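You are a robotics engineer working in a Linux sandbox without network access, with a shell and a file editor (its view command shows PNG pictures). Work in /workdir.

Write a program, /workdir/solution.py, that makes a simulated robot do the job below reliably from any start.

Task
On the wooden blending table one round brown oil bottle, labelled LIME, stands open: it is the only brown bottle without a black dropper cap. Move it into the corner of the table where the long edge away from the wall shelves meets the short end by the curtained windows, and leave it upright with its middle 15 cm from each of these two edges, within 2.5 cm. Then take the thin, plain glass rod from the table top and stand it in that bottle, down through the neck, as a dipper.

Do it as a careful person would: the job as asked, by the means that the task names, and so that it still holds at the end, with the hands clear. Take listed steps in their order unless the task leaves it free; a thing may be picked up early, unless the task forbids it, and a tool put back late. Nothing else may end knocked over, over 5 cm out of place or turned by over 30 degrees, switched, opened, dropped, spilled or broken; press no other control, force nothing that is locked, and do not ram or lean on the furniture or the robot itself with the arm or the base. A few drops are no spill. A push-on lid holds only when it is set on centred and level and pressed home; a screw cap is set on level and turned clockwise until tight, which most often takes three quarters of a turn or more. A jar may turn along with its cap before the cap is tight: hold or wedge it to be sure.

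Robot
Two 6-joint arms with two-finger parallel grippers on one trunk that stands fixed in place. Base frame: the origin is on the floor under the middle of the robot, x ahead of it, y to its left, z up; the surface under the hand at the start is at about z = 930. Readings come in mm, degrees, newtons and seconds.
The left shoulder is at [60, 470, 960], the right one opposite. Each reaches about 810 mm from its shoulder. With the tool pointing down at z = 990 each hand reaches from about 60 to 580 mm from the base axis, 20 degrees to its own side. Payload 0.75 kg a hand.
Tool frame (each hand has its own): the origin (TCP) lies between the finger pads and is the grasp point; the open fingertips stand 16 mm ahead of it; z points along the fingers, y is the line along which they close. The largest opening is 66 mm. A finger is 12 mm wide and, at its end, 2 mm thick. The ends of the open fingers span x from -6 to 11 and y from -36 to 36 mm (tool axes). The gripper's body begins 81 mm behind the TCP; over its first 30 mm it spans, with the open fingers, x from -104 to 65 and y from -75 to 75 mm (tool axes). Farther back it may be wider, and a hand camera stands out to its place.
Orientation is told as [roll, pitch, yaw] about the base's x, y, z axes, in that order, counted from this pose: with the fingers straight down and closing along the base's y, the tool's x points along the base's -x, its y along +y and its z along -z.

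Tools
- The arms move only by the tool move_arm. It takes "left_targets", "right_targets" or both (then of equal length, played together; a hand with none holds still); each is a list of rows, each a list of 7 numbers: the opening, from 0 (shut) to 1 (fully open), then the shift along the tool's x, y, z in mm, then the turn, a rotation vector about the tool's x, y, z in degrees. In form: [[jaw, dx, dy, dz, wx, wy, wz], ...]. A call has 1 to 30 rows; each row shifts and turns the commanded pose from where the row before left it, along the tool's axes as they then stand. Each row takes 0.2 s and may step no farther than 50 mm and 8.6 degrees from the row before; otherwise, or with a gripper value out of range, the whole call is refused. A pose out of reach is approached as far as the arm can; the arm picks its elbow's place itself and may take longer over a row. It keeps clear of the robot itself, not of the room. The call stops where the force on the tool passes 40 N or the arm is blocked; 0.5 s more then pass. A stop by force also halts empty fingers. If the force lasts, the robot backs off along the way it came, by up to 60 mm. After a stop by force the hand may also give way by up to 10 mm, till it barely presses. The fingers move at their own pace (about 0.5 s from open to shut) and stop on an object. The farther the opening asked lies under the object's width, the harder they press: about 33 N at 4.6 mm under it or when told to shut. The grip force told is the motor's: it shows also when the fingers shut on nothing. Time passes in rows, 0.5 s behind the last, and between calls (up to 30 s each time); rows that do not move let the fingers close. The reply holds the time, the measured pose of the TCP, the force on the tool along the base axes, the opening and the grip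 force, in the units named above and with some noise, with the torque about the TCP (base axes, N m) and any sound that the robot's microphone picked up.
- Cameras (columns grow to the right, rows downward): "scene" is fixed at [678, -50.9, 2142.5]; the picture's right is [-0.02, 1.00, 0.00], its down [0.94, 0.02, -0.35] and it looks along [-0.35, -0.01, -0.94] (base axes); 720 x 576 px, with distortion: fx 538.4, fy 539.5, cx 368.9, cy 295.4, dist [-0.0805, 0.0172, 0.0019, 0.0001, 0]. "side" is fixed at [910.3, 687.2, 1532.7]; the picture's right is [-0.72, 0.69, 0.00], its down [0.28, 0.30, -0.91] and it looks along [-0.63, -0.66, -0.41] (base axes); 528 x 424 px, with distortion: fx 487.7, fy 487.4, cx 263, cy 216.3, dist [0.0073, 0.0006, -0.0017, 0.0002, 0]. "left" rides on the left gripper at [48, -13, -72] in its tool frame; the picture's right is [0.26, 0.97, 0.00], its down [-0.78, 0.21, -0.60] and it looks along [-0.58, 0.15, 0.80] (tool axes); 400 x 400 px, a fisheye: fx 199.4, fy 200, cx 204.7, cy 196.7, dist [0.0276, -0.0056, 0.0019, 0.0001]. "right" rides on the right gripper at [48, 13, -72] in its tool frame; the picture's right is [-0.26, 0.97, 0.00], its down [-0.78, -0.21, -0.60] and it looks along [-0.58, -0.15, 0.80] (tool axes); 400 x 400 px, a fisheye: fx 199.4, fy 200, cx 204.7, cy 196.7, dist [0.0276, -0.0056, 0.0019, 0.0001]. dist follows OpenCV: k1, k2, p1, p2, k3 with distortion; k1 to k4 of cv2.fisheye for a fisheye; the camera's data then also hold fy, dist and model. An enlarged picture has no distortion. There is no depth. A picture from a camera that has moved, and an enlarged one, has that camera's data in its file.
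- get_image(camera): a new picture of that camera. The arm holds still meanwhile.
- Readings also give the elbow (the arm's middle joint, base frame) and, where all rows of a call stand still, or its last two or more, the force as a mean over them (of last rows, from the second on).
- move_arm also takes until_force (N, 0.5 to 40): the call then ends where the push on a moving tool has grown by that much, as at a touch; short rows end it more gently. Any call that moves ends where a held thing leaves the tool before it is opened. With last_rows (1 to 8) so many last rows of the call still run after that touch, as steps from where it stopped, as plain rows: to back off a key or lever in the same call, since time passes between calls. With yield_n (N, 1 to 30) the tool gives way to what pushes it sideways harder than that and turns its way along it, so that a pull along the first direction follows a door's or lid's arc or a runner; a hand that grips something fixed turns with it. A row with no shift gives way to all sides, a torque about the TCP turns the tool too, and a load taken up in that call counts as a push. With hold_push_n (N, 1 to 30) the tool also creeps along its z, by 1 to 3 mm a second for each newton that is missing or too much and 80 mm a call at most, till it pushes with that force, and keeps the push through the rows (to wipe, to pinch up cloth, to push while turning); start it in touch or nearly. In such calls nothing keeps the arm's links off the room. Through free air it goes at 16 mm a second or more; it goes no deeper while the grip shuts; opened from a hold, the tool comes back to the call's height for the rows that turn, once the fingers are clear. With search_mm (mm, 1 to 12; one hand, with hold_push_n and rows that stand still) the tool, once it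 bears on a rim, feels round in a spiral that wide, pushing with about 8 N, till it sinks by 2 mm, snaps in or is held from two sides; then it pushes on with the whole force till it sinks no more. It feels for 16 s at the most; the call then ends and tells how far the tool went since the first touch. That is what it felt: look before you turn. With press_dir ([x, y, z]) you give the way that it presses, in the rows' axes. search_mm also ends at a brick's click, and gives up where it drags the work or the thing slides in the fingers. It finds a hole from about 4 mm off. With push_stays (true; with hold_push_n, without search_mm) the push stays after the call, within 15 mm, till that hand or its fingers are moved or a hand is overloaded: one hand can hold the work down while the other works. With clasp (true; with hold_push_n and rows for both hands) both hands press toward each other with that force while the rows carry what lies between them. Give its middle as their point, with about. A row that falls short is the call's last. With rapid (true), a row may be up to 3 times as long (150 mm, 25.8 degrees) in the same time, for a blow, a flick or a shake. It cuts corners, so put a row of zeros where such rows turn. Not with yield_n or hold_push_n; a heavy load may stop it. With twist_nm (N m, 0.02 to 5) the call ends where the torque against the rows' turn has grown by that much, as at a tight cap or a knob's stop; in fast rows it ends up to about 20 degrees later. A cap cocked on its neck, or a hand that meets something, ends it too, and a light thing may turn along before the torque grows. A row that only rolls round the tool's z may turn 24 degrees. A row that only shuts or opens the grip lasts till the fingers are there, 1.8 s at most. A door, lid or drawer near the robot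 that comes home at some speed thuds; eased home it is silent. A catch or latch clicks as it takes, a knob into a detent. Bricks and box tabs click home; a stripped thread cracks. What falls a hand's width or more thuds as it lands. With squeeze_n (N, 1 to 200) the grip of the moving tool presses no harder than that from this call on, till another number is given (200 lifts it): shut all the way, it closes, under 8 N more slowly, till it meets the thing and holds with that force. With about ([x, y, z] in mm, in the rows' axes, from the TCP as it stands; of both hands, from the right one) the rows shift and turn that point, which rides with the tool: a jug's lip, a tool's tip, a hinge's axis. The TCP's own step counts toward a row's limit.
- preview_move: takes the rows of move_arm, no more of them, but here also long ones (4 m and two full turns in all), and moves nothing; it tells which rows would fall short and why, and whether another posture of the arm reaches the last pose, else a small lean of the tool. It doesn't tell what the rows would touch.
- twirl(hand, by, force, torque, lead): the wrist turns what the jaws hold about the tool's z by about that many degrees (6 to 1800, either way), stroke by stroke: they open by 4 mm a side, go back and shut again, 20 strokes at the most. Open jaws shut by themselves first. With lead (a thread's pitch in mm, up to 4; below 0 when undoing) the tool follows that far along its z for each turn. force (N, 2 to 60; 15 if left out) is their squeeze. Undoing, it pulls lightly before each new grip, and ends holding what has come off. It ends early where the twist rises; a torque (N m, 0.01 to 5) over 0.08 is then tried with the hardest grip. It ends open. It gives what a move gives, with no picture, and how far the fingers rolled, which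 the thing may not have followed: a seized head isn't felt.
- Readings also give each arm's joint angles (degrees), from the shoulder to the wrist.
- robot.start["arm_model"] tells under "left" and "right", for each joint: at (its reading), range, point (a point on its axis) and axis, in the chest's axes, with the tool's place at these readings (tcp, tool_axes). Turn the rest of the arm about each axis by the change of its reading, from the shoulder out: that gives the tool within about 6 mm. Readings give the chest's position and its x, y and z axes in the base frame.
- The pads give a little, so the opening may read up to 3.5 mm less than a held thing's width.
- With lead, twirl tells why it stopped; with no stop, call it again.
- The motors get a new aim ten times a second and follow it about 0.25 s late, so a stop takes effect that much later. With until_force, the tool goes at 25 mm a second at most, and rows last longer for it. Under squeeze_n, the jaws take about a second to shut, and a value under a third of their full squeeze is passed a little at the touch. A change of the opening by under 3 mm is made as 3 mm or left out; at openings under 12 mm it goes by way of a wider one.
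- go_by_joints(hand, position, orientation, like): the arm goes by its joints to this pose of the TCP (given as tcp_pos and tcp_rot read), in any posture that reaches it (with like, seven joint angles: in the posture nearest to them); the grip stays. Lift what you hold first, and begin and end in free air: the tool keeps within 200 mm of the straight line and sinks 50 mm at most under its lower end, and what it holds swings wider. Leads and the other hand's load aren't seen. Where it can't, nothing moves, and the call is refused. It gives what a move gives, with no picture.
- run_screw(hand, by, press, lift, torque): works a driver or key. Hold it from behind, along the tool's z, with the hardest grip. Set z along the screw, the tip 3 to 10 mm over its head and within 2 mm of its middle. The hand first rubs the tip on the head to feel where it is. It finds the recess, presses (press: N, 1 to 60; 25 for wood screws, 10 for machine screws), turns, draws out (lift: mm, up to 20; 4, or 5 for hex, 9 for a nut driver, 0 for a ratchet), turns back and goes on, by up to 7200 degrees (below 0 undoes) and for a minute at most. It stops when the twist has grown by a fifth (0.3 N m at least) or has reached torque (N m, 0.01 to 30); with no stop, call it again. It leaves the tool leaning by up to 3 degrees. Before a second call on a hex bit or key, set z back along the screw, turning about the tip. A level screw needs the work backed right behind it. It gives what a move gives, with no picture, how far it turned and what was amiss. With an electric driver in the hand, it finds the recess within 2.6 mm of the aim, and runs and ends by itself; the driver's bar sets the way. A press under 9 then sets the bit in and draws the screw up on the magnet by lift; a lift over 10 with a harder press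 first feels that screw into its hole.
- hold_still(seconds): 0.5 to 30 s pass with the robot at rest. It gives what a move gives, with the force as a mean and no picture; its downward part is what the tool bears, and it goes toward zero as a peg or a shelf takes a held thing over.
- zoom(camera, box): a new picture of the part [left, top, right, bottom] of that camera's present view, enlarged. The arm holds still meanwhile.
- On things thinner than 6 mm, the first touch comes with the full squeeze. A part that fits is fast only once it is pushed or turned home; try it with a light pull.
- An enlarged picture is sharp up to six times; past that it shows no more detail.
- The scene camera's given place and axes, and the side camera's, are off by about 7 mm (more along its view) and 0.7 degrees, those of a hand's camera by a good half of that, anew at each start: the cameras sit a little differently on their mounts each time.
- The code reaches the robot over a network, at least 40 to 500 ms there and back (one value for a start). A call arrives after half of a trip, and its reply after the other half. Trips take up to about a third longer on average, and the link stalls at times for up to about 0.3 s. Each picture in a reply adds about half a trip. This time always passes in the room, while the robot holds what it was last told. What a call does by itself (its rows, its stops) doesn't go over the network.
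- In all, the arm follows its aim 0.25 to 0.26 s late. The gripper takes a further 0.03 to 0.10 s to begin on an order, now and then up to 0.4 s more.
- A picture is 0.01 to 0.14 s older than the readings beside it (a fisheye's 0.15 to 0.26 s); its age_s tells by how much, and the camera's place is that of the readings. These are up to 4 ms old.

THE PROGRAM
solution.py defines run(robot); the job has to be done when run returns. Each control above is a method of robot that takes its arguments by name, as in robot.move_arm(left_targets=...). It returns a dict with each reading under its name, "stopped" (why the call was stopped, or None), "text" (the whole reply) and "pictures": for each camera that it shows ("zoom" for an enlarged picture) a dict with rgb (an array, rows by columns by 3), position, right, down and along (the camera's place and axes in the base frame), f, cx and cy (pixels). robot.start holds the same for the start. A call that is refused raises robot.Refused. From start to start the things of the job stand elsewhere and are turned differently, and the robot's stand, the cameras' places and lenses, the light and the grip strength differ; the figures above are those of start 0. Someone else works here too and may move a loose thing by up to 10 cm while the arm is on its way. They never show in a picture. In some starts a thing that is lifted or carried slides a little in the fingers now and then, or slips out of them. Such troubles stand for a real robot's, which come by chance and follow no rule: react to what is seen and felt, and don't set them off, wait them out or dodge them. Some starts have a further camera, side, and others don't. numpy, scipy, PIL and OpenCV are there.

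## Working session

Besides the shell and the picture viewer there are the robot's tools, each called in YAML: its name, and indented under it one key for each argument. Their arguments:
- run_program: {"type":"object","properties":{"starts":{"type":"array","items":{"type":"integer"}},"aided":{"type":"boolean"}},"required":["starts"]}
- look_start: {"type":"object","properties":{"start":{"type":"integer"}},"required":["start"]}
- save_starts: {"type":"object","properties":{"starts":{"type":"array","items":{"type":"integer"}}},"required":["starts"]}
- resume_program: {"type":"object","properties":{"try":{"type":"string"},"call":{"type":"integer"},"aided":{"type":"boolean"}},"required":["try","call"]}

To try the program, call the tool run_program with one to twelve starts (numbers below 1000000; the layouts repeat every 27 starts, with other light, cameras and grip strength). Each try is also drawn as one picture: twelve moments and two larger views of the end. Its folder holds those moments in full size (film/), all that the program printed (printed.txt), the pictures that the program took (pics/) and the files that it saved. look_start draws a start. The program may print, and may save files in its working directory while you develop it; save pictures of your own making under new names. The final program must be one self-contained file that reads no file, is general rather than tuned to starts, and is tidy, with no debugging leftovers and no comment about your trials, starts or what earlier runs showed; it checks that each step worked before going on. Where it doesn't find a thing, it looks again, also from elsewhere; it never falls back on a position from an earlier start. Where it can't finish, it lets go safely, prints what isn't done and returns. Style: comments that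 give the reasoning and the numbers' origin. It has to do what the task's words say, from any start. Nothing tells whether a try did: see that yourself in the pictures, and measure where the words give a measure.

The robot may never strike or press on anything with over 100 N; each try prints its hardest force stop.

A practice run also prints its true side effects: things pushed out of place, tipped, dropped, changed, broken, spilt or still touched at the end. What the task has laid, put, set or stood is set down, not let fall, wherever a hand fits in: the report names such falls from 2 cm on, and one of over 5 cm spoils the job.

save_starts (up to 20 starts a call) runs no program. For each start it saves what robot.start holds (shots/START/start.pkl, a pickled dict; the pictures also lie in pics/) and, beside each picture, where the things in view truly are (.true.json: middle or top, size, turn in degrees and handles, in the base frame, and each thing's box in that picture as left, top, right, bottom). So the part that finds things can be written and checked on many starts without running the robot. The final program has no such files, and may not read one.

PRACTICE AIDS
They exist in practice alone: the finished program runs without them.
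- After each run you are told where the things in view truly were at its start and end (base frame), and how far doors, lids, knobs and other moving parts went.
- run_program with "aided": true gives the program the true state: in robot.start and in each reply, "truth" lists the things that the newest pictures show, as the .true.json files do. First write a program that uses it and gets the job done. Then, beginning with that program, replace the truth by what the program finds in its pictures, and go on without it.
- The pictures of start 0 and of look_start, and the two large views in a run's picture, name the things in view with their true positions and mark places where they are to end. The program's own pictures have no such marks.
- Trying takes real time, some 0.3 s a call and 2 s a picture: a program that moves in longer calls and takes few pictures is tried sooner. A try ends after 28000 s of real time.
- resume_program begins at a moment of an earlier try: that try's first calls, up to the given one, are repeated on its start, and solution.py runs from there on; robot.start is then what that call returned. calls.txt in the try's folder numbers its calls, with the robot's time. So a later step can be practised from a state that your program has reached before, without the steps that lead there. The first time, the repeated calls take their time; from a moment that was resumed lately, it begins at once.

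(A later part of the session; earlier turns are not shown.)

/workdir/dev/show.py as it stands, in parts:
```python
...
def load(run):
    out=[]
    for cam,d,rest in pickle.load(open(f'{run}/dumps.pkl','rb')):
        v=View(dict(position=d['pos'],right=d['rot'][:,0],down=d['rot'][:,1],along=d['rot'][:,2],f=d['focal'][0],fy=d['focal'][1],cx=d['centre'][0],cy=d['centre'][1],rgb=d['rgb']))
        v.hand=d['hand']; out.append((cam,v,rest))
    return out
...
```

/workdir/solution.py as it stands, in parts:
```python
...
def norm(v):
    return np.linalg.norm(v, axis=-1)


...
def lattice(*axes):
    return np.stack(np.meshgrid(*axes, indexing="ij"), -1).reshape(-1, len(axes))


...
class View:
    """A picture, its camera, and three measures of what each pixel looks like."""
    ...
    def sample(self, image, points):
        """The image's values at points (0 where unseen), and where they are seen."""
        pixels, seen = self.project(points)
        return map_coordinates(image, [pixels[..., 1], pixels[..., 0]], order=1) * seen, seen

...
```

View /workdir/runs/021_start40509/film.png

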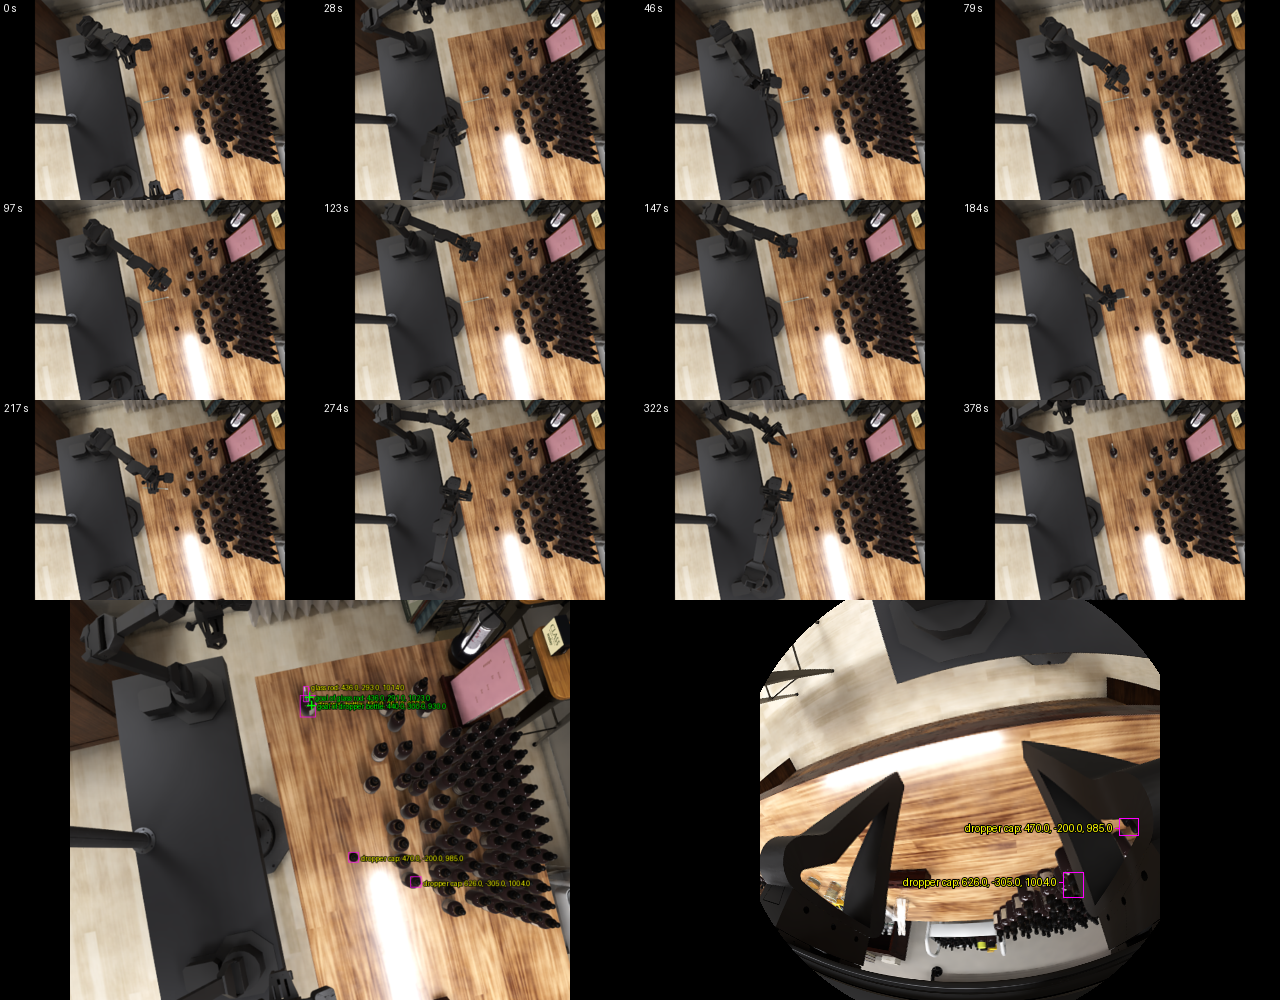

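View /workdir/runs/021_start40500/film.png

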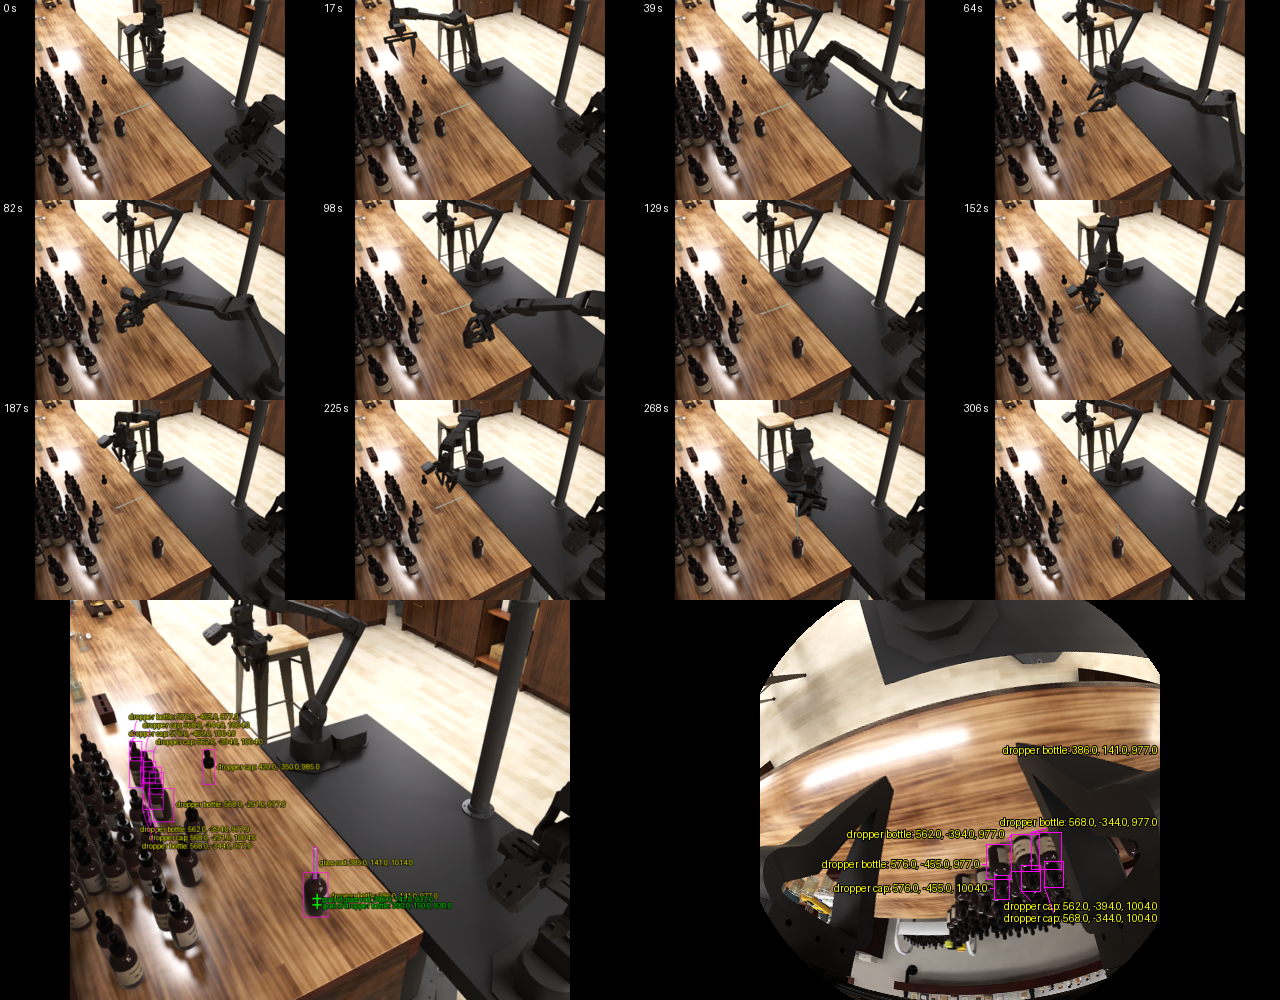

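run_program:
  starts: [67512,67513,67514,67515,67516,67517,67518,67519]

```text
start 67512: the program ran to its end; ended at 387 s after 192 calls; force stops 0; side effects: none; picture: runs/022_start67512/film.png
truly, at the start (base frame, mm): dropper bottle middle [449.0, 4.0, 977.0], turned -2.0 degrees; blending table left end top [360.0, -250.0, 930.0], turned -90.0 degrees; glass rod middle [340.0, -150.0, 933.0], turned -90.0 degrees; dropper cap middle [420.0, -350.0, 985.0], turned -90.0 degrees; dropper cap middle [562.0, -393.0, 1004.0], turned -43.0 degrees; dropper cap middle [576.0, -455.0, 1004.0], turned 167.0 degrees; dropper cap middle [568.0, -344.0, 1004.0], turned -133.0 degrees; dropper bottle middle [562.0, -393.0, 977.0], turned -43.0 degrees; dropper bottle middle [576.0, -455.0, 977.0], turned 167.0 degrees; dropper cap middle [568.0, -291.0, 1004.0], turned 72.0 degrees; dropper bottle middle [568.0, -344.0, 977.0], turned -133.0 degrees; dropper bottle middle [568.0, -291.0, 977.0], turned 72.0 degrees; dropper bottle middle [666.0, -450.0, 994.0], turned 146.0 degrees; dropper bottle middle [666.0, -501.0, 994.0], turned -145.0 degrees; dropper cap middle [623.0, -252.0, 1004.0], turned 142.0 degrees; dropper cap middle [680.0, -563.0, 1004.0], turned 162.0 degrees
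truly, at the end (base frame, mm): dropper bottle middle [385.0, 143.0, 977.0], turned 19.0 degrees; blending table left end top [360.0, -250.0, 930.0], turned -90.0 degrees; glass rod middle [384.0, 144.0, 1014.0], turned 38.0 degrees; dropper cap middle [420.0, -350.0, 985.0], turned -90.0 degrees; dropper cap middle [562.0, -393.0, 1004.0], turned -43.0 degrees; dropper cap middle [576.0, -455.0, 1004.0], turned 167.0 degrees; dropper cap middle [568.0, -344.0, 1004.0], turned -133.0 degrees; dropper bottle middle [562.0, -393.0, 977.0], turned -43.0 degrees; dropper bottle middle [576.0, -455.0, 977.0], turned 167.0 degrees; dropper cap middle [568.0, -291.0, 1004.0], turned 72.0 degrees; dropper bottle middle [568.0, -344.0, 977.0], turned -133.0 degrees; dropper bottle middle [568.0, -291.0, 977.0], turned 72.0 degrees
Trouble: the rod does not lie where it was seen

start 67513: the program ran to its end; ended at 278 s after 169 calls; force stops 0; side effects: none; picture: runs/022_start67513/film.png
truly, at the start (base frame, mm): dropper bottle middle [445.0, -76.0, 977.0], turned -19.0 degrees; blending table left end top [360.0, -250.0, 930.0], turned -90.0 degrees; glass rod middle [340.0, -150.0, 933.0], turned -90.0 degrees; dropper cap middle [420.0, -350.0, 985.0], turned -90.0 degrees; dropper cap middle [562.0, -393.0, 1004.0], turned -43.0 degrees; dropper cap middle [576.0, -455.0, 1004.0], turned 167.0 degrees; dropper cap middle [568.0, -344.0, 1004.0], turned -133.0 degrees; dropper bottle middle [562.0, -393.0, 977.0], turned -43.0 degrees; dropper bottle middle [576.0, -455.0, 977.0], turned 167.0 degrees; dropper cap middle [568.0, -291.0, 1004.0], turned 72.0 degrees; dropper bottle middle [568.0, -344.0, 977.0], turned -133.0 degrees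; dropper bottle middle [568.0, -291.0, 977.0], turned 72.0 degrees; dropper bottle middle [666.0, -450.0, 994.0], turned 146.0 degrees; dropper bottle middle [666.0, -501.0, 994.0], turned -145.0 degrees; dropper cap middle [623.0, -252.0, 1004.0], turned 142.0 degrees; dropper cap middle [680.0, -563.0, 1004.0], turned 162.0 degrees
truly, at the end (base frame, mm): dropper bottle middle [385.0, 143.0, 977.0], turned 4.0 degrees; blending table left end top [360.0, -250.0, 930.0], turned -90.0 degrees; glass rod middle [383.0, 143.0, 1014.0], turned -25.0 degrees; dropper cap middle [420.0, -350.0, 985.0], turned -90.0 degrees; dropper cap middle [562.0, -393.0, 1004.0], turned -43.0 degrees; dropper cap middle [576.0, -455.0, 1004.0], turned 167.0 degrees; dropper cap middle [568.0, -344.0, 1004.0], turned -133.0 degrees; dropper bottle middle [562.0, -393.0, 977.0], turned -43.0 degrees; dropper bottle middle [576.0, -455.0, 977.0], turned 167.0 degrees; dropper cap middle [568.0, -291.0, 1004.0], turned 72.0 degrees; dropper bottle middle [568.0, -344.0, 977.0], turned -133.0 degrees; dropper bottle middle [568.0, -291.0, 977.0], turned 72.0 degrees

start 67514: the program ran to its end; ended at 211 s after 148 calls; force stops 0; side effects: none; picture: runs/022_start67514/film.png
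truly, at the start (base frame, mm): dropper bottle middle [483.0, -78.0, 977.0], turned 96.0 degrees; blending table left end top [410.0, -300.0, 930.0], turned -90.0 degrees; glass rod middle [390.0, -200.0, 933.0], turned -90.0 degrees; dropper cap middle [470.0, -400.0, 985.0], turned -90.0 degrees; dropper cap middle [577.0, -199.0, 1004.0], turned -126.0 degrees; dropper bottle middle [577.0, -199.0, 977.0], turned -126.0 degrees; dropper cap middle [625.0, -105.0, 1004.0], turned -73.0 degrees; dropper cap middle [618.0, -341.0, 1004.0], turned 72.0 degrees; dropper bottle middle [625.0, -105.0, 977.0], turned -73.0 degrees; dropper cap middle [618.0, -394.0, 1004.0], turned -133.0 degrees; dropper bottle middle [618.0, -341.0, 977.0], turned 72.0 degrees; dropper cap middle [673.0, -302.0, 1004.0], turned 142.0 degrees; dropper cap middle [612.0, -443.0, 1004.0], turned -43.0 degrees; dropper bottle middle [672.0, -210.0, 994.0], turned 35.0 degrees; dropper bottle middle [618.0, -394.0, 977.0], turned -133.0 degrees
truly, at the end (base frame, mm): dropper bottle middle [439.0, 99.0, 977.0], turned 125.0 degrees; blending table left end top [410.0, -300.0, 930.0], turned -90.0 degrees; glass rod middle [436.0, 98.0, 1014.0], turned -52.0 degrees; dropper cap middle [470.0, -400.0, 985.0], turned -90.0 degrees; dropper cap middle [612.0, -443.0, 1004.0], turned -43.0 degrees; dropper cap middle [618.0, -394.0, 1004.0], turned -133.0 degrees; dropper cap middle [626.0, -505.0, 1004.0], turned 167.0 degrees; dropper bottle middle [612.0, -443.0, 977.0], turned -43.0 degrees; dropper cap middle [618.0, -341.0, 1004.0], turned 72.0 degrees; dropper bottle middle [618.0, -394.0, 977.0], turned -133.0 degrees; dropper bottle middle [626.0, -505.0, 977.0], turned 167.0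 degrees; dropper bottle middle [618.0, -341.0, 977.0], turned 72.0 degrees

start 67515: the program ran to its end; ended at 320 s after 172 calls; force stops 0; side effects: none; picture: runs/022_start67515/film.png
truly, at the start (base frame, mm): dropper bottle middle [450.0, -181.0, 977.0], turned -17.0 degrees; blending table left end top [360.0, -250.0, 930.0], turned -90.0 degrees; glass rod middle [340.0, -150.0, 933.0], turned -90.0 degrees; dropper cap middle [420.0, -350.0, 985.0], turned -90.0 degrees; dropper cap middle [527.0, -150.0, 1004.0], turned -126.0 degrees; dropper cap middle [568.0, -291.0, 1004.0], turned 72.0 degrees; dropper bottle middle [527.0, -150.0, 977.0], turned -126.0 degrees; dropper cap middle [568.0, -344.0, 1004.0], turned -133.0 degrees; dropper cap middle [562.0, -394.0, 1004.0], turned -43.0 degrees; dropper bottle middle [568.0, -291.0, 977.0], turned 72.0 degrees; dropper cap middle [575.0, -55.0, 1004.0], turned -73.0 degrees; dropper cap middle [622.0, -253.0, 1004.0], turned 142.0 degrees; dropper bottle middle [568.0, -344.0, 977.0], turned -133.0 degrees; dropper bottle middle [562.0, -394.0, 977.0], turned -43.0 degrees; dropper bottle middle [575.0, -55.0, 977.0], turned -73.0 degrees; dropper cap middle [576.0, -455.0, 1004.0], turned 167.0 degrees
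truly, at the end (base frame, mm): dropper bottle middle [387.0, 148.0, 977.0], turned 39.0 degrees; blending table left end top [360.0, -250.0, 930.0], turned -90.0 degrees; glass rod middle [386.0, 149.0, 1014.0], turned -38.0 degrees; dropper cap middle [420.0, -350.0, 985.0], turned -90.0 degrees; dropper cap middle [562.0, -394.0, 1004.0], turned -43.0 degrees; dropper cap middle [576.0, -455.0, 1004.0], turned 167.0 degrees; dropper cap middle [568.0, -344.0, 1004.0], turned -133.0 degrees; dropper bottle middle [562.0, -394.0, 977.0], turned -43.0 degrees; dropper bottle middle [576.0, -455.0, 977.0], turned 167.0 degrees; dropper cap middle [568.0, -291.0, 1004.0], turned 72.0 degrees; dropper bottle middle [568.0, -344.0, 977.0], turned -133.0 degrees; dropper bottle middle [568.0, -291.0, 977.0], turned 72.0 degrees

start 67516: the program ran to its end; ended at 235 s after 152 calls; force stops 0; side effects: none; picture: runs/022_start67516/film.png
truly, at the start (base frame, mm): dropper bottle middle [502.0, -144.0, 977.0], turned 159.0 degrees; blending table left end top [360.0, -350.0, 930.0], turned -90.0 degrees; glass rod middle [340.0, -250.0, 933.0], turned -90.0 degrees; dropper cap middle [420.0, -450.0, 985.0], turned -90.0 degrees; dropper cap middle [527.0, -250.0, 1004.0], turned -126.0 degrees; dropper bottle middle [527.0, -250.0, 977.0], turned -126.0 degrees; dropper cap middle [568.0, -391.0, 1004.0], turned 72.0 degrees; dropper cap middle [575.0, -155.0, 1004.0], turned -73.0 degrees; dropper cap middle [568.0, -444.0, 1004.0], turned -133.0 degrees; dropper bottle middle [568.0, -391.0, 977.0], turned 72.0 degrees; dropper cap middle [622.0, -353.0, 1004.0], turned 142.0 degrees; dropper cap middle [562.0, -494.0, 1004.0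], turned -43.0 degrees; dropper bottle middle [575.0, -155.0, 977.0], turned -73.0 degrees; dropper bottle middle [568.0, -444.0, 977.0], turned -133.0 degrees; dropper bottle middle [622.0, -260.0, 994.0], turned 35.0 degrees; dropper bottle middle [622.0, -353.0, 977.0], turned 142.0 degrees
truly, at the end (base frame, mm): dropper bottle middle [385.0, 46.0, 977.0], turned -149.0 degrees; blending table left end top [360.0, -350.0, 930.0], turned -90.0 degrees; glass rod middle [387.0, 45.0, 1014.0], turned -57.0 degrees; dropper cap middle [420.0, -450.0, 985.0], turned -90.0 degrees; dropper cap middle [562.0, -494.0, 1004.0], turned -43.0 degrees; dropper cap middle [568.0, -444.0, 1004.0], turned -133.0 degrees; dropper cap middle [568.0, -391.0, 1004.0], turned 72.0 degrees; dropper cap middle [576.0, -555.0, 1004.0], turned 167.0 degrees; dropper bottle middle [562.0, -494.0, 977.0], turned -43.0 degrees; dropper bottle middle [568.0, -444.0, 977.0], turned -133.0 degrees; dropper cap middle [527.0, -250.0, 1004.0], turned -126.0 degrees; dropper bottle middle [568.0, -391.0, 977.0], turned 72.0 degrees; dropper bottle middle [576.0, -555.0, 977.0], turned 167.0 degrees; dropper bottle middle [527.0, -250.0, 977.0], turned -126.0 degrees; dropper cap middle [622.0, -353.0, 1004.0], turned 142.0 degrees

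start 67517: the program ran to its end; ended at 325 s after 212 calls; force stops 0; side effects: none; picture: runs/022_start67517/film.png
truly, at the start (base frame, mm): dropper bottle middle [514.0, -170.0, 977.0], turned 87.0 degrees; blending table left end top [360.0, -200.0, 930.0], turned -90.0 degrees; glass rod middle [340.0, -100.0, 933.0], turned -90.0 degrees; dropper cap middle [420.0, -300.0, 985.0], turned -90.0 degrees; dropper cap middle [527.0, -100.0, 1004.0], turned -126.0 degrees; dropper cap middle [568.0, -241.0, 1004.0], turned 72.0 degrees; dropper cap middle [568.0, -294.0, 1004.0], turned -133.0 degrees; dropper bottle middle [527.0, -100.0, 977.0], turned -126.0 degrees; dropper cap middle [562.0, -344.0, 1004.0], turned -43.0 degrees; dropper bottle middle [568.0, -241.0, 977.0], turned 72.0 degrees; dropper cap middle [622.0, -203.0, 1004.0], turned 142.0 degrees; dropper bottle middle [568.0, -294.0, 977.0], turned -133.0 degrees; dropper bottle middle [562.0, -344.0, 977.0], turned -43.0 degrees; dropper cap middle [575.0, -5.0, 1004.0], turned -73.0 degrees; dropper cap middle [576.0, -405.0, 1004.0], turned 167.0 degrees; dropper bottle middle [622.0, -203.0, 977.0], turned 142.0 degrees
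truly, at the end (base frame, mm): dropper bottle middle [388.0, 194.0, 977.0], turned 127.0 degrees; blending table left end top [360.0, -200.0, 930.0], turned -90.0 degrees; glass rod middle [387.0, 195.0, 1014.0], turned -9.0 degrees; dropper cap middle [420.0, -300.0, 985.0], turned -90.0 degrees; dropper cap middle [576.0, -405.0, 1004.0], turned 167.0 degrees; dropper cap middle [562.0, -344.0, 1004.0], turned -43.0 degrees; dropper bottle middle [576.0, -405.0, 977.0], turned 167.0 degrees; dropper bottle middle [562.0, -344.0, 977.0], turned -43.0 degrees; dropper cap middle [568.0, -294.0, 1004.0], turned -133.0 degrees; dropper bottle middle [568.0, -294.0, 977.0], turned -133.0 degrees; dropper cap middle [568.0, -241.0, 1004.0], turned 72.0 degrees; dropper bottle middle [568.0, -241.0, 977.0], turned 72.0 degrees

start 67518: the program ran to its end; ended at 254 s after 144 calls; force stops 0; side effects: none; picture: runs/022_start67518/film.png
truly, at the start (base frame, mm): dropper bottle middle [408.0, -160.0, 977.0], turned 68.0 degrees; blending table left end top [360.0, -300.0, 930.0], turned -90.0 degrees; glass rod middle [340.0, -200.0, 933.0], turned -90.0 degrees; dropper cap middle [420.0, -400.0, 985.0], turned -90.0 degrees; dropper cap middle [527.0, -200.0, 1004.0], turned -126.0 degrees; dropper cap middle [568.0, -341.0, 1004.0], turned 72.0 degrees; dropper cap middle [568.0, -394.0, 1004.0], turned -133.0 degrees; dropper bottle middle [527.0, -200.0, 977.0], turned -126.0 degrees; dropper cap middle [562.0, -444.0, 1004.0], turned -43.0 degrees; dropper bottle middle [568.0, -341.0, 977.0], turned 72.0 degrees; dropper cap middle [622.0, -303.0, 1004.0], turned 142.0 degrees; dropper bottle middle [568.0, -394.0, 977.0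], turned -133.0 degrees; dropper cap middle [575.0, -105.0, 1004.0], turned -73.0 degrees; dropper bottle middle [562.0, -444.0, 977.0], turned -43.0 degrees; dropper cap middle [576.0, -505.0, 1004.0], turned 167.0 degrees; dropper bottle middle [622.0, -303.0, 977.0], turned 142.0 degrees
truly, at the end (base frame, mm): dropper bottle middle [389.0, 95.0, 977.0], turned 86.0 degrees; blending table left end top [360.0, -300.0, 930.0], turned -90.0 degrees; glass rod middle [390.0, 94.0, 1014.0], turned -46.0 degrees; dropper cap middle [420.0, -400.0, 985.0], turned -90.0 degrees; dropper cap middle [562.0, -444.0, 1004.0], turned -43.0 degrees; dropper cap middle [568.0, -394.0, 1004.0], turned -133.0 degrees; dropper cap middle [576.0, -505.0, 1004.0], turned 167.0 degrees; dropper bottle middle [562.0, -444.0, 977.0], turned -43.0 degrees; dropper cap middle [568.0, -341.0, 1004.0], turned 72.0 degrees; dropper bottle middle [568.0, -394.0, 977.0], turned -133.0 degrees; dropper bottle middle [576.0, -505.0, 977.0], turned 167.0 degrees; dropper bottle middle [568.0, -341.0, 977.0], turned 72.0 degrees; dropper cap middle [527.0, -200.0, 1004.0], turned -126.0 degrees

start 67519: the program ran to its end; ended at 272 s after 188 calls; force stops 0; side effects: none; picture: runs/022_start67519/film.png
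truly, at the start (base frame, mm): dropper bottle middle [440.0, -67.0, 977.0], turned 53.0 degrees; blending table left end top [360.0, -250.0, 930.0], turned -90.0 degrees; glass rod middle [340.0, -150.0, 933.0], turned -90.0 degrees; dropper cap middle [420.0, -350.0, 985.0], turned -90.0 degrees; dropper cap middle [562.0, -393.0, 1004.0], turned -43.0 degrees; dropper cap middle [576.0, -455.0, 1004.0], turned 167.0 degrees; dropper cap middle [568.0, -344.0, 1004.0], turned -133.0 degrees; dropper bottle middle [562.0, -393.0, 977.0], turned -43.0 degrees; dropper bottle middle [576.0, -455.0, 977.0], turned 167.0 degrees; dropper cap middle [568.0, -291.0, 1004.0], turned 72.0 degrees; dropper bottle middle [568.0, -344.0, 977.0], turned -133.0 degrees; dropper bottle middle [568.0, -291.0, 977.0], turned 72.0 degrees; dropper bottle middle [666.0, -450.0, 994.0], turned 146.0 degrees; dropper cap middle [623.0, -252.0, 1004.0], turned 142.0 degrees; dropper bottle middle [666.0, -501.0, 994.0], turned -145.0 degrees; dropper cap middle [680.0, -563.0, 1004.0], turned 162.0 degrees
truly, at the end (base frame, mm): dropper bottle middle [387.0, 144.0, 977.0], turned 122.0 degrees; blending table left end top [360.0, -250.0, 930.0], turned -90.0 degrees; glass rod middle [388.0, 145.0, 1014.0], turned 119.0 degrees; dropper cap middle [420.0, -350.0, 985.0], turned -90.0 degrees; dropper cap middle [562.0, -393.0, 1004.0], turned -43.0 degrees; dropper cap middle [576.0, -455.0, 1004.0], turned 167.0 degrees; dropper cap middle [568.0, -344.0, 1004.0], turned -133.0 degrees; dropper bottle middle [562.0, -393.0, 977.0], turned -43.0 degrees; dropper bottle middle [576.0, -455.0, 977.0], turned 167.0 degrees; dropper cap middle [568.0, -291.0, 1004.0], turned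 72.0 degrees; dropper bottle middle [568.0, -344.0, 977.0], turned -133.0 degrees; dropper bottle middle [568.0, -291.0, 977.0], turned 72.0 degrees
```

run_program:
  starts: [135020,135021,135022,135023,135024,135025,135026]

```text
start 135020: the program ran to its end; ended at 259 s after 164 calls; force stops 0; side effects: none; picture: runs/023_start135020/film.png
truly, at the start (base frame, mm): dropper bottle middle [554.0, 24.0, 977.0], turned 18.0 degrees; blending table left end top [410.0, -200.0, 930.0], turned -90.0 degrees; glass rod middle [390.0, -100.0, 933.0], turned -90.0 degrees; dropper cap middle [470.0, -300.0, 985.0], turned -90.0 degrees; dropper cap middle [626.0, -405.0, 1004.0], turned 167.0 degrees; dropper cap middle [612.0, -343.0, 1004.0], turned -43.0 degrees; dropper bottle middle [626.0, -405.0, 977.0], turned 167.0 degrees; dropper bottle middle [612.0, -343.0, 977.0], turned -43.0 degrees; dropper cap middle [618.0, -294.0, 1004.0], turned -133.0 degrees; dropper bottle middle [618.0, -294.0, 977.0], turned -133.0 degrees; dropper cap middle [618.0, -241.0, 1004.0], turned 72.0 degrees; dropper bottle middle [618.0, -241.0, 977.0], turned 72.0 degrees
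truly, at the end (base frame, mm): dropper bottle middle [430.0, 197.0, 977.0], turned 38.0 degrees; blending table left end top [410.0, -200.0, 930.0], turned -90.0 degrees; glass rod middle [430.0, 197.0, 1014.0], turned -37.0 degrees; dropper cap middle [470.0, -300.0, 985.0], turned -90.0 degrees; dropper cap middle [626.0, -405.0, 1004.0], turned 167.0 degrees; dropper cap middle [612.0, -343.0, 1004.0], turned -43.0 degrees; dropper bottle middle [626.0, -405.0, 977.0], turned 167.0 degrees; dropper bottle middle [612.0, -343.0, 977.0], turned -43.0 degrees; dropper cap middle [618.0, -294.0, 1004.0], turned -133.0 degrees

start 135021: the program ran to its end; ended at 275 s after 174 calls; force stops 0; side effects: none; picture: runs/023_start135021/film.png
truly, at the start (base frame, mm): dropper bottle middle [436.0, -54.0, 977.0], turned -85.0 degrees; blending table left end top [360.0, -250.0, 930.0], turned -90.0 degrees; glass rod middle [340.0, -150.0, 933.0], turned -90.0 degrees; dropper cap middle [420.0, -350.0, 985.0], turned -90.0 degrees; dropper cap middle [562.0, -393.0, 1004.0], turned -43.0 degrees; dropper cap middle [576.0, -455.0, 1004.0], turned 167.0 degrees; dropper cap middle [568.0, -344.0, 1004.0], turned -133.0 degrees; dropper bottle middle [562.0, -393.0, 977.0], turned -43.0 degrees; dropper bottle middle [576.0, -455.0, 977.0], turned 167.0 degrees; dropper cap middle [568.0, -291.0, 1004.0], turned 72.0 degrees; dropper bottle middle [568.0, -344.0, 977.0], turned -133.0 degrees; dropper bottle middle [568.0, -291.0, 977.0], turned 72.0 degrees; dropper cap middle [623.0, -252.0, 1004.0], turned 142.0 degrees; dropper bottle middle [666.0, -450.0, 994.0], turned 146.0 degrees; dropper bottle middle [666.0, -501.0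, 994.0], turned -145.0 degrees; dropper cap middle [527.0, -149.0, 1004.0], turned -126.0 degrees
truly, at the end (base frame, mm): dropper bottle middle [387.0, 147.0, 977.0], turned -76.0 degrees; blending table left end top [360.0, -250.0, 930.0], turned -90.0 degrees; glass rod middle [388.0, 146.0, 1014.0], turned -46.0 degrees; dropper cap middle [420.0, -350.0, 985.0], turned -90.0 degrees; dropper cap middle [562.0, -393.0, 1004.0], turned -43.0 degrees; dropper cap middle [576.0, -455.0, 1004.0], turned 167.0 degrees; dropper cap middle [568.0, -344.0, 1004.0], turned -133.0 degrees; dropper bottle middle [562.0, -393.0, 977.0], turned -43.0 degrees; dropper bottle middle [576.0, -455.0, 977.0], turned 167.0 degrees; dropper cap middle [568.0, -291.0, 1004.0], turned 72.0 degrees; dropper bottle middle [568.0, -344.0, 977.0], turned -133.0 degrees; dropper bottle middle [568.0, -291.0, 977.0], turned 72.0 degrees

start 135022: the program ran to its end; ended at 320 s after 170 calls; force stops 0; side effects: none; picture: runs/023_start135022/film.png
truly, at the start (base frame, mm): dropper bottle middle [505.0, -157.0, 977.0], turned -76.0 degrees; blending table left end top [410.0, -300.0, 930.0], turned -90.0 degrees; glass rod middle [390.0, -200.0, 933.0], turned -90.0 degrees; dropper cap middle [470.0, -400.0, 985.0], turned -90.0 degrees; dropper cap middle [577.0, -199.0, 1004.0], turned -126.0 degrees; dropper bottle middle [577.0, -199.0, 977.0], turned -126.0 degrees; dropper cap middle [618.0, -341.0, 1004.0], turned 72.0 degrees; dropper cap middle [625.0, -105.0, 1004.0], turned -73.0 degrees; dropper cap middle [618.0, -394.0, 1004.0], turned -133.0 degrees; dropper bottle middle [618.0, -341.0, 977.0], turned 72.0 degrees; dropper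 bottle middle [625.0, -105.0, 977.0], turned -73.0 degrees; dropper cap middle [612.0, -443.0, 1004.0], turned -43.0 degrees; dropper cap middle [673.0, -302.0, 1004.0], turned 142.0 degrees
truly, at the end (base frame, mm): dropper bottle middle [434.0, 99.0, 977.0], turned -41.0 degrees; blending table left end top [410.0, -300.0, 930.0], turned -90.0 degrees; glass rod middle [434.0, 100.0, 1014.0], turned -41.0 degrees; dropper cap middle [470.0, -400.0, 985.0], turned -90.0 degrees; dropper cap middle [612.0, -443.0, 1004.0], turned -43.0 degrees; dropper cap middle [618.0, -394.0, 1004.0], turned -133.0 degrees; dropper cap middle [626.0, -505.0, 1004.0], turned 167.0 degrees; dropper bottle middle [612.0, -443.0, 977.0], turned -43.0 degrees; dropper cap middle [618.0, -341.0, 1004.0], turned 72.0 degrees; dropper bottle middle [618.0, -394.0, 977.0], turned -133.0 degrees; dropper bottle middle [626.0, -505.0, 977.0], turned 167.0 degrees

start 135023: the program ran to its end; ended at 260 s after 158 calls; force stops 0; side effects: none; picture: runs/023_start135023/film.png
truly, at the start (base frame, mm): dropper bottle middle [441.0, -87.0, 977.0], turned -176.0 degrees; blending table left end top [360.0, -250.0, 930.0], turned -90.0 degrees; glass rod middle [340.0, -150.0, 933.0], turned -90.0 degrees; dropper cap middle [420.0, -350.0, 985.0], turned -90.0 degrees; dropper cap middle [527.0, -150.0, 1004.0], turned -126.0 degrees; dropper bottle middle [527.0, -150.0, 977.0], turned -126.0 degrees; dropper cap middle [568.0, -291.0, 1004.0], turned 72.0 degrees; dropper cap middle [575.0, -55.0, 1004.0], turned -73.0 degrees; dropper cap middle [568.0, -344.0, 1004.0], turned -133.0 degrees; dropper bottle middle [568.0, -291.0, 977.0], turned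 72.0 degrees; dropper cap middle [622.0, -253.0, 1004.0], turned 142.0 degrees; dropper cap middle [562.0, -394.0, 1004.0], turned -43.0 degrees; dropper bottle middle [575.0, -55.0, 977.0], turned -73.0 degrees; dropper bottle middle [568.0, -344.0, 977.0], turned -133.0 degrees; dropper bottle middle [622.0, -160.0, 994.0], turned 35.0 degrees; dropper bottle middle [622.0, -253.0, 977.0], turned 142.0 degrees
truly, at the end (base frame, mm): dropper bottle middle [381.0, 151.0, 977.0], turned -151.0 degrees; blending table left end top [360.0, -250.0, 930.0], turned -90.0 degrees; glass rod middle [382.0, 149.0, 1014.0], turned -40.0 degrees; dropper cap middle [420.0, -350.0, 985.0], turned -90.0 degrees; dropper cap middle [562.0, -394.0, 1004.0], turned -43.0 degrees; dropper cap middle [576.0, -455.0, 1004.0], turned 167.0 degrees; dropper cap middle [568.0, -344.0, 1004.0], turned -133.0 degrees; dropper bottle middle [562.0, -394.0, 977.0], turned -43.0 degrees; dropper bottle middle [576.0, -455.0, 977.0], turned 167.0 degrees; dropper cap middle [568.0, -291.0, 1004.0], turned 72.0 degrees; dropper bottle middle [568.0, -344.0, 977.0], turned -133.0 degrees; dropper bottle middle [568.0, -291.0, 977.0], turned 72.0 degrees

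start 135024: the program ran to its end; ended at 257 s after 182 calls; force stops 0; side effects: none; picture: runs/023_start135024/film.png
truly, at the start (base frame, mm): dropper bottle middle [441.0, -78.0, 977.0], turned -156.0 degrees; blending table left end top [360.0, -250.0, 930.0], turned -90.0 degrees; glass rod middle [340.0, -150.0, 933.0], turned -90.0 degrees; dropper cap middle [420.0, -350.0, 985.0], turned -90.0 degrees; dropper cap middle [562.0, -393.0, 1004.0], turned -43.0 degrees; dropper cap middle [576.0, -455.0, 1004.0], turned 167.0 degrees; dropper cap middle [568.0, -344.0, 1004.0], turned -133.0 degrees; dropper bottle middle [562.0, -393.0, 977.0], turned -43.0 degrees; dropper bottle middle [576.0, -455.0, 977.0], turned 167.0 degrees; dropper cap middle [568.0, -291.0, 1004.0], turned 72.0 degrees; dropper bottle middle [568.0, -344.0, 977.0], turned -133.0 degrees; dropper bottle middle [568.0, -291.0, 977.0], turned 72.0 degrees; dropper cap middle [623.0, -252.0, 1004.0], turned 142.0 degrees; dropper bottle middle [666.0, -450.0, 994.0], turned 146.0 degrees; dropper bottle middle [666.0, -501.0, 994.0], turned -145.0 degrees; dropper cap middle [527.0, -149.0, 1004.0], turned -126.0 degrees
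truly, at the end (base frame, mm): dropper bottle middle [382.0, 151.0, 977.0], turned -98.0 degrees; blending table left end top [360.0, -250.0, 930.0], turned -90.0 degrees; glass rod middle [380.0, 153.0, 1014.0], turned -47.0 degrees; dropper cap middle [420.0, -350.0, 985.0], turned -90.0 degrees; dropper cap middle [562.0, -393.0, 1004.0], turned -43.0 degrees; dropper cap middle [576.0, -455.0, 1004.0], turned 167.0 degrees; dropper cap middle [568.0, -344.0, 1004.0], turned -133.0 degrees; dropper bottle middle [562.0, -393.0, 977.0], turned -43.0 degrees; dropper bottle middle [576.0, -455.0, 977.0], turned 167.0 degrees; dropper cap middle [568.0, -291.0, 1004.0], turned 72.0 degrees; dropper bottle middle [568.0, -344.0, 977.0], turned -133.0 degrees; dropper bottle middle [568.0, -291.0, 977.0], turned 72.0 degrees

start 135025: the program ran to its end; ended at 382 s after 220 calls; force stops 0; side effects: none; picture: runs/023_start135025/film.png
truly, at the start (base frame, mm): dropper bottle middle [485.0, -25.0, 977.0], turned -8.0 degrees; blending table left end top [360.0, -250.0, 930.0], turned -90.0 degrees; glass rod middle [340.0, -150.0, 933.0], turned -90.0 degrees; dropper cap middle [420.0, -350.0, 985.0], turned -90.0 degrees; dropper cap middle [562.0, -393.0, 1004.0], turned -43.0 degrees; dropper cap middle [576.0, -455.0, 1004.0], turned 167.0 degrees; dropper cap middle [568.0, -344.0, 1004.0], turned -133.0 degrees; dropper bottle middle [562.0, -393.0, 977.0], turned -43.0 degrees; dropper bottle middle [576.0, -455.0, 977.0], turned 167.0 degrees; dropper cap middle [568.0, -291.0, 1004.0], turned 72.0 degrees; dropper bottle middle [568.0, -344.0, 977.0], turned -133.0 degrees; dropper bottle middle [568.0, -291.0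, 977.0], turned 72.0 degrees; dropper bottle middle [666.0, -450.0, 994.0], turned 146.0 degrees; dropper bottle middle [666.0, -501.0, 994.0], turned -145.0 degrees; dropper cap middle [623.0, -252.0, 1004.0], turned 142.0 degrees; dropper cap middle [680.0, -563.0, 1004.0], turned 162.0 degrees
truly, at the end (base frame, mm): dropper bottle middle [380.0, 147.0, 977.0], turned 12.0 degrees; blending table left end top [360.0, -250.0, 930.0], turned -90.0 degrees; glass rod middle [380.0, 148.0, 1014.0], turned 111.0 degrees; dropper cap middle [420.0, -350.0, 985.0], turned -90.0 degrees; dropper cap middle [562.0, -393.0, 1004.0], turned -43.0 degrees; dropper cap middle [576.0, -455.0, 1004.0], turned 167.0 degrees; dropper cap middle [568.0, -344.0, 1004.0], turned -133.0 degrees; dropper bottle middle [562.0, -393.0, 977.0], turned -43.0 degrees; dropper bottle middle [576.0, -455.0, 977.0], turned 167.0 degrees; dropper cap middle [568.0, -291.0, 1004.0], turned 72.0 degrees; dropper bottle middle [568.0, -344.0, 977.0], turned -133.0 degrees; dropper bottle middle [568.0, -291.0, 977.0], turned 72.0 degrees
Trouble: the rod does not lie where it was seen

start 135026: the program ran to its end; ended at 245 s after 164 calls; force stops 0; side effects: none; picture: runs/023_start135026/film.png
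truly, at the start (base frame, mm): dropper bottle middle [438.0, -187.0, 977.0], turned -71.0 degrees; blending table left end top [360.0, -250.0, 930.0], turned -90.0 degrees; glass rod middle [340.0, -150.0, 933.0], turned -90.0 degrees; dropper cap middle [420.0, -350.0, 985.0], turned -90.0 degrees; dropper cap middle [527.0, -149.0, 1004.0], turned -126.0 degrees; dropper cap middle [568.0, -291.0, 1004.0], turned 72.0 degrees; dropper bottle middle [527.0, -149.0, 977.0], turned -126.0 degrees; dropper cap middle [568.0, -344.0, 1004.0], turned -133.0 degrees; dropper cap middle [575.0, -55.0, 1004.0], turned -73.0 degrees; dropper cap middle [562.0, -393.0, 1004.0], turned -43.0 degrees; dropper bottle middle [568.0, -291.0, 977.0], turned 72.0 degrees; dropper cap middle [623.0, -252.0, 1004.0], turned 142.0 degrees; dropper bottle middle [568.0, -344.0, 977.0], turned -133.0 degrees; dropper bottle middle [575.0, -55.0, 977.0], turned -73.0 degrees; dropper bottle middle [562.0, -393.0, 977.0], turned -43.0 degrees; dropper bottle middle [622.0, -160.0, 994.0], turned 35.0 degrees
truly, at the end (base frame, mm): dropper bottle middle [382.0, 144.0, 977.0], turned -14.0 degrees; blending table left end top [360.0, -250.0, 930.0], turned -90.0 degrees; glass rod middle [383.0, 144.0, 1014.0], turned -47.0 degrees; dropper cap middle [420.0, -350.0, 985.0], turned -90.0 degrees; dropper cap middle [562.0, -393.0, 1004.0], turned -43.0 degrees; dropper cap middle [576.0, -455.0, 1004.0], turned 167.0 degrees; dropper cap middle [568.0, -344.0, 1004.0], turned -133.0 degrees; dropper bottle middle [562.0, -393.0, 977.0], turned -43.0 degrees; dropper bottle middle [576.0, -455.0, 977.0], turned 167.0 degrees; dropper cap middle [568.0, -291.0, 1004.0], turned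 72.0 degrees; dropper bottle middle [568.0, -344.0, 977.0], turned -133.0 degrees; dropper bottle middle [568.0, -291.0, 977.0], turned 72.0 degrees
```

```bash
cd /workdir && cmp solution.py runs/023_start135026/solution.py && cmp solution.py runs/021_start40500/solution.py && echo "same file"; grep -c "open(\|pickle\|truth" solution.py; grep -il "thud\|heard" runs/02[123]_*/calls.txt runs/02[123]_*/printed.txt; grep -H . runs/02[123]_*/printed.txt | cut -c1-140
python3 - <<'EOF'
import glob,os,json,cv2,numpy as np
import solution as S
def view(f):
    p=json.load(open(f[:-3]+'json')); p['rgb']=cv2.imread(f)[...,::-1].copy(); return S.View(p)
rows=[]
for run in ['021_start40500','021_start40501','021_start40505','021_start40507','022_start67512','023_start135025']:
    F=sorted(glob.glob(f'runs/{run}/pics/*_zoom.png')); scene=view(f'runs/{run}/pics/000_scene.png')
    first=[view(f) for f in F[:2]]
    same=[[f for f in F if (lambda v:S.norm(v.pos-scene.pos)<1 and abs(v.focal[0]-w.focal[0])<1 and S.norm(v.centre-w.centre)<1)(view(f))] for w in first]
    tiles=[]
    for k in (0,-1):
        V=[view(s[k]) for s in same]
        P=S.lattice(np.arange(220,560,1.5),np.arange(-400,60,1.5),[933.]); n=len(np.arange(220,560,1.5))
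        tot=sum(np.stack([v.sample(v.rgb[...,i],P)[0] for i in (2,1,0)],-1) for v in V); cnt=sum(v.sample(v.rgb[...,0],P)[1]*1. for v in V)
        im=(tot/np.maximum(cnt,1)[:,None]).reshape(n,-1,3).astype(np.uint8).copy()
        cv2.putText(im,run[9:]+(' first' if k==0 else ' again'),(3,14),0,.5,(0,255,255),1); tiles.append(im)
    rows.append(np.hstack(tiles))
cv2.imwrite('v/retries.png',np.vstack([np.hstack(rows[i:i+2]) for i in (0,2,4)]))
EOF
```

```text
same file
0
runs/021_start40500/printed.txt:Trouble: the fingers closed to 0.0 mm, not on the rod
runs/021_start40501/printed.txt:Trouble: the rod does not lie where it was seen
runs/021_start40505/printed.txt:Trouble: the rod does not lie where it was seen
runs/021_start40507/printed.txt:Trouble: the rod does not lie where it was seen
runs/022_start67512/printed.txt:Trouble: the rod does not lie where it was seen
runs/023_start135025/printed.txt:Trouble: the rod does not lie where it was seen
```

View /workdir/v/retries.png

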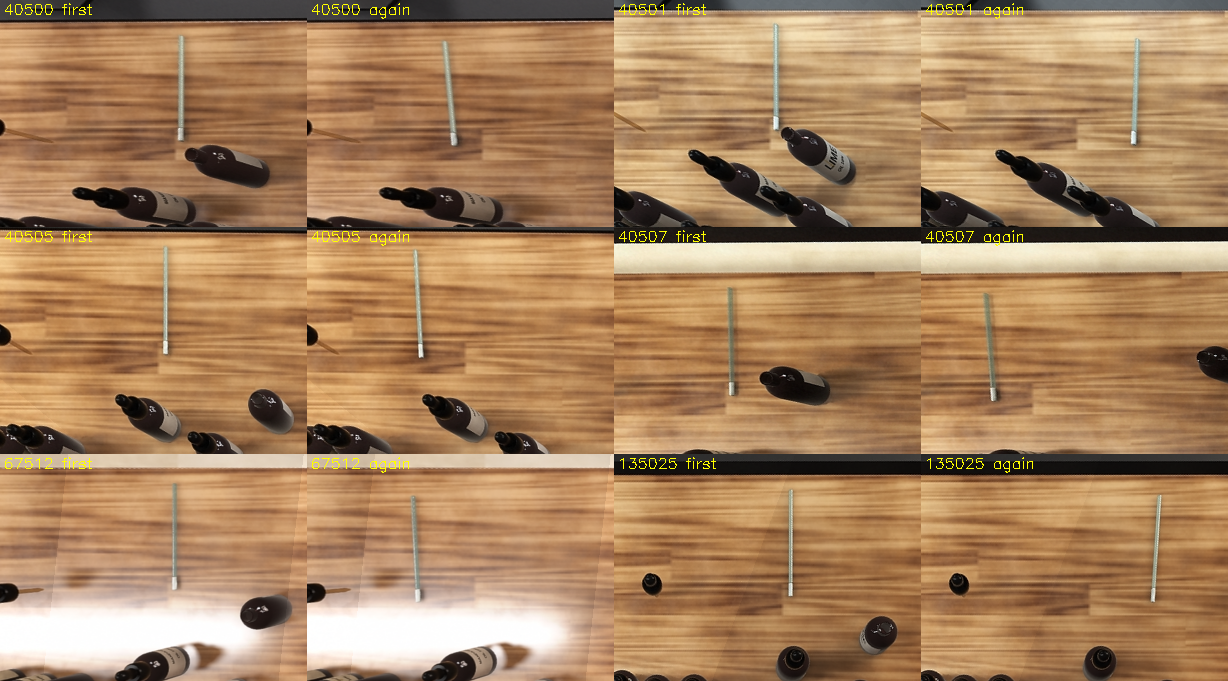

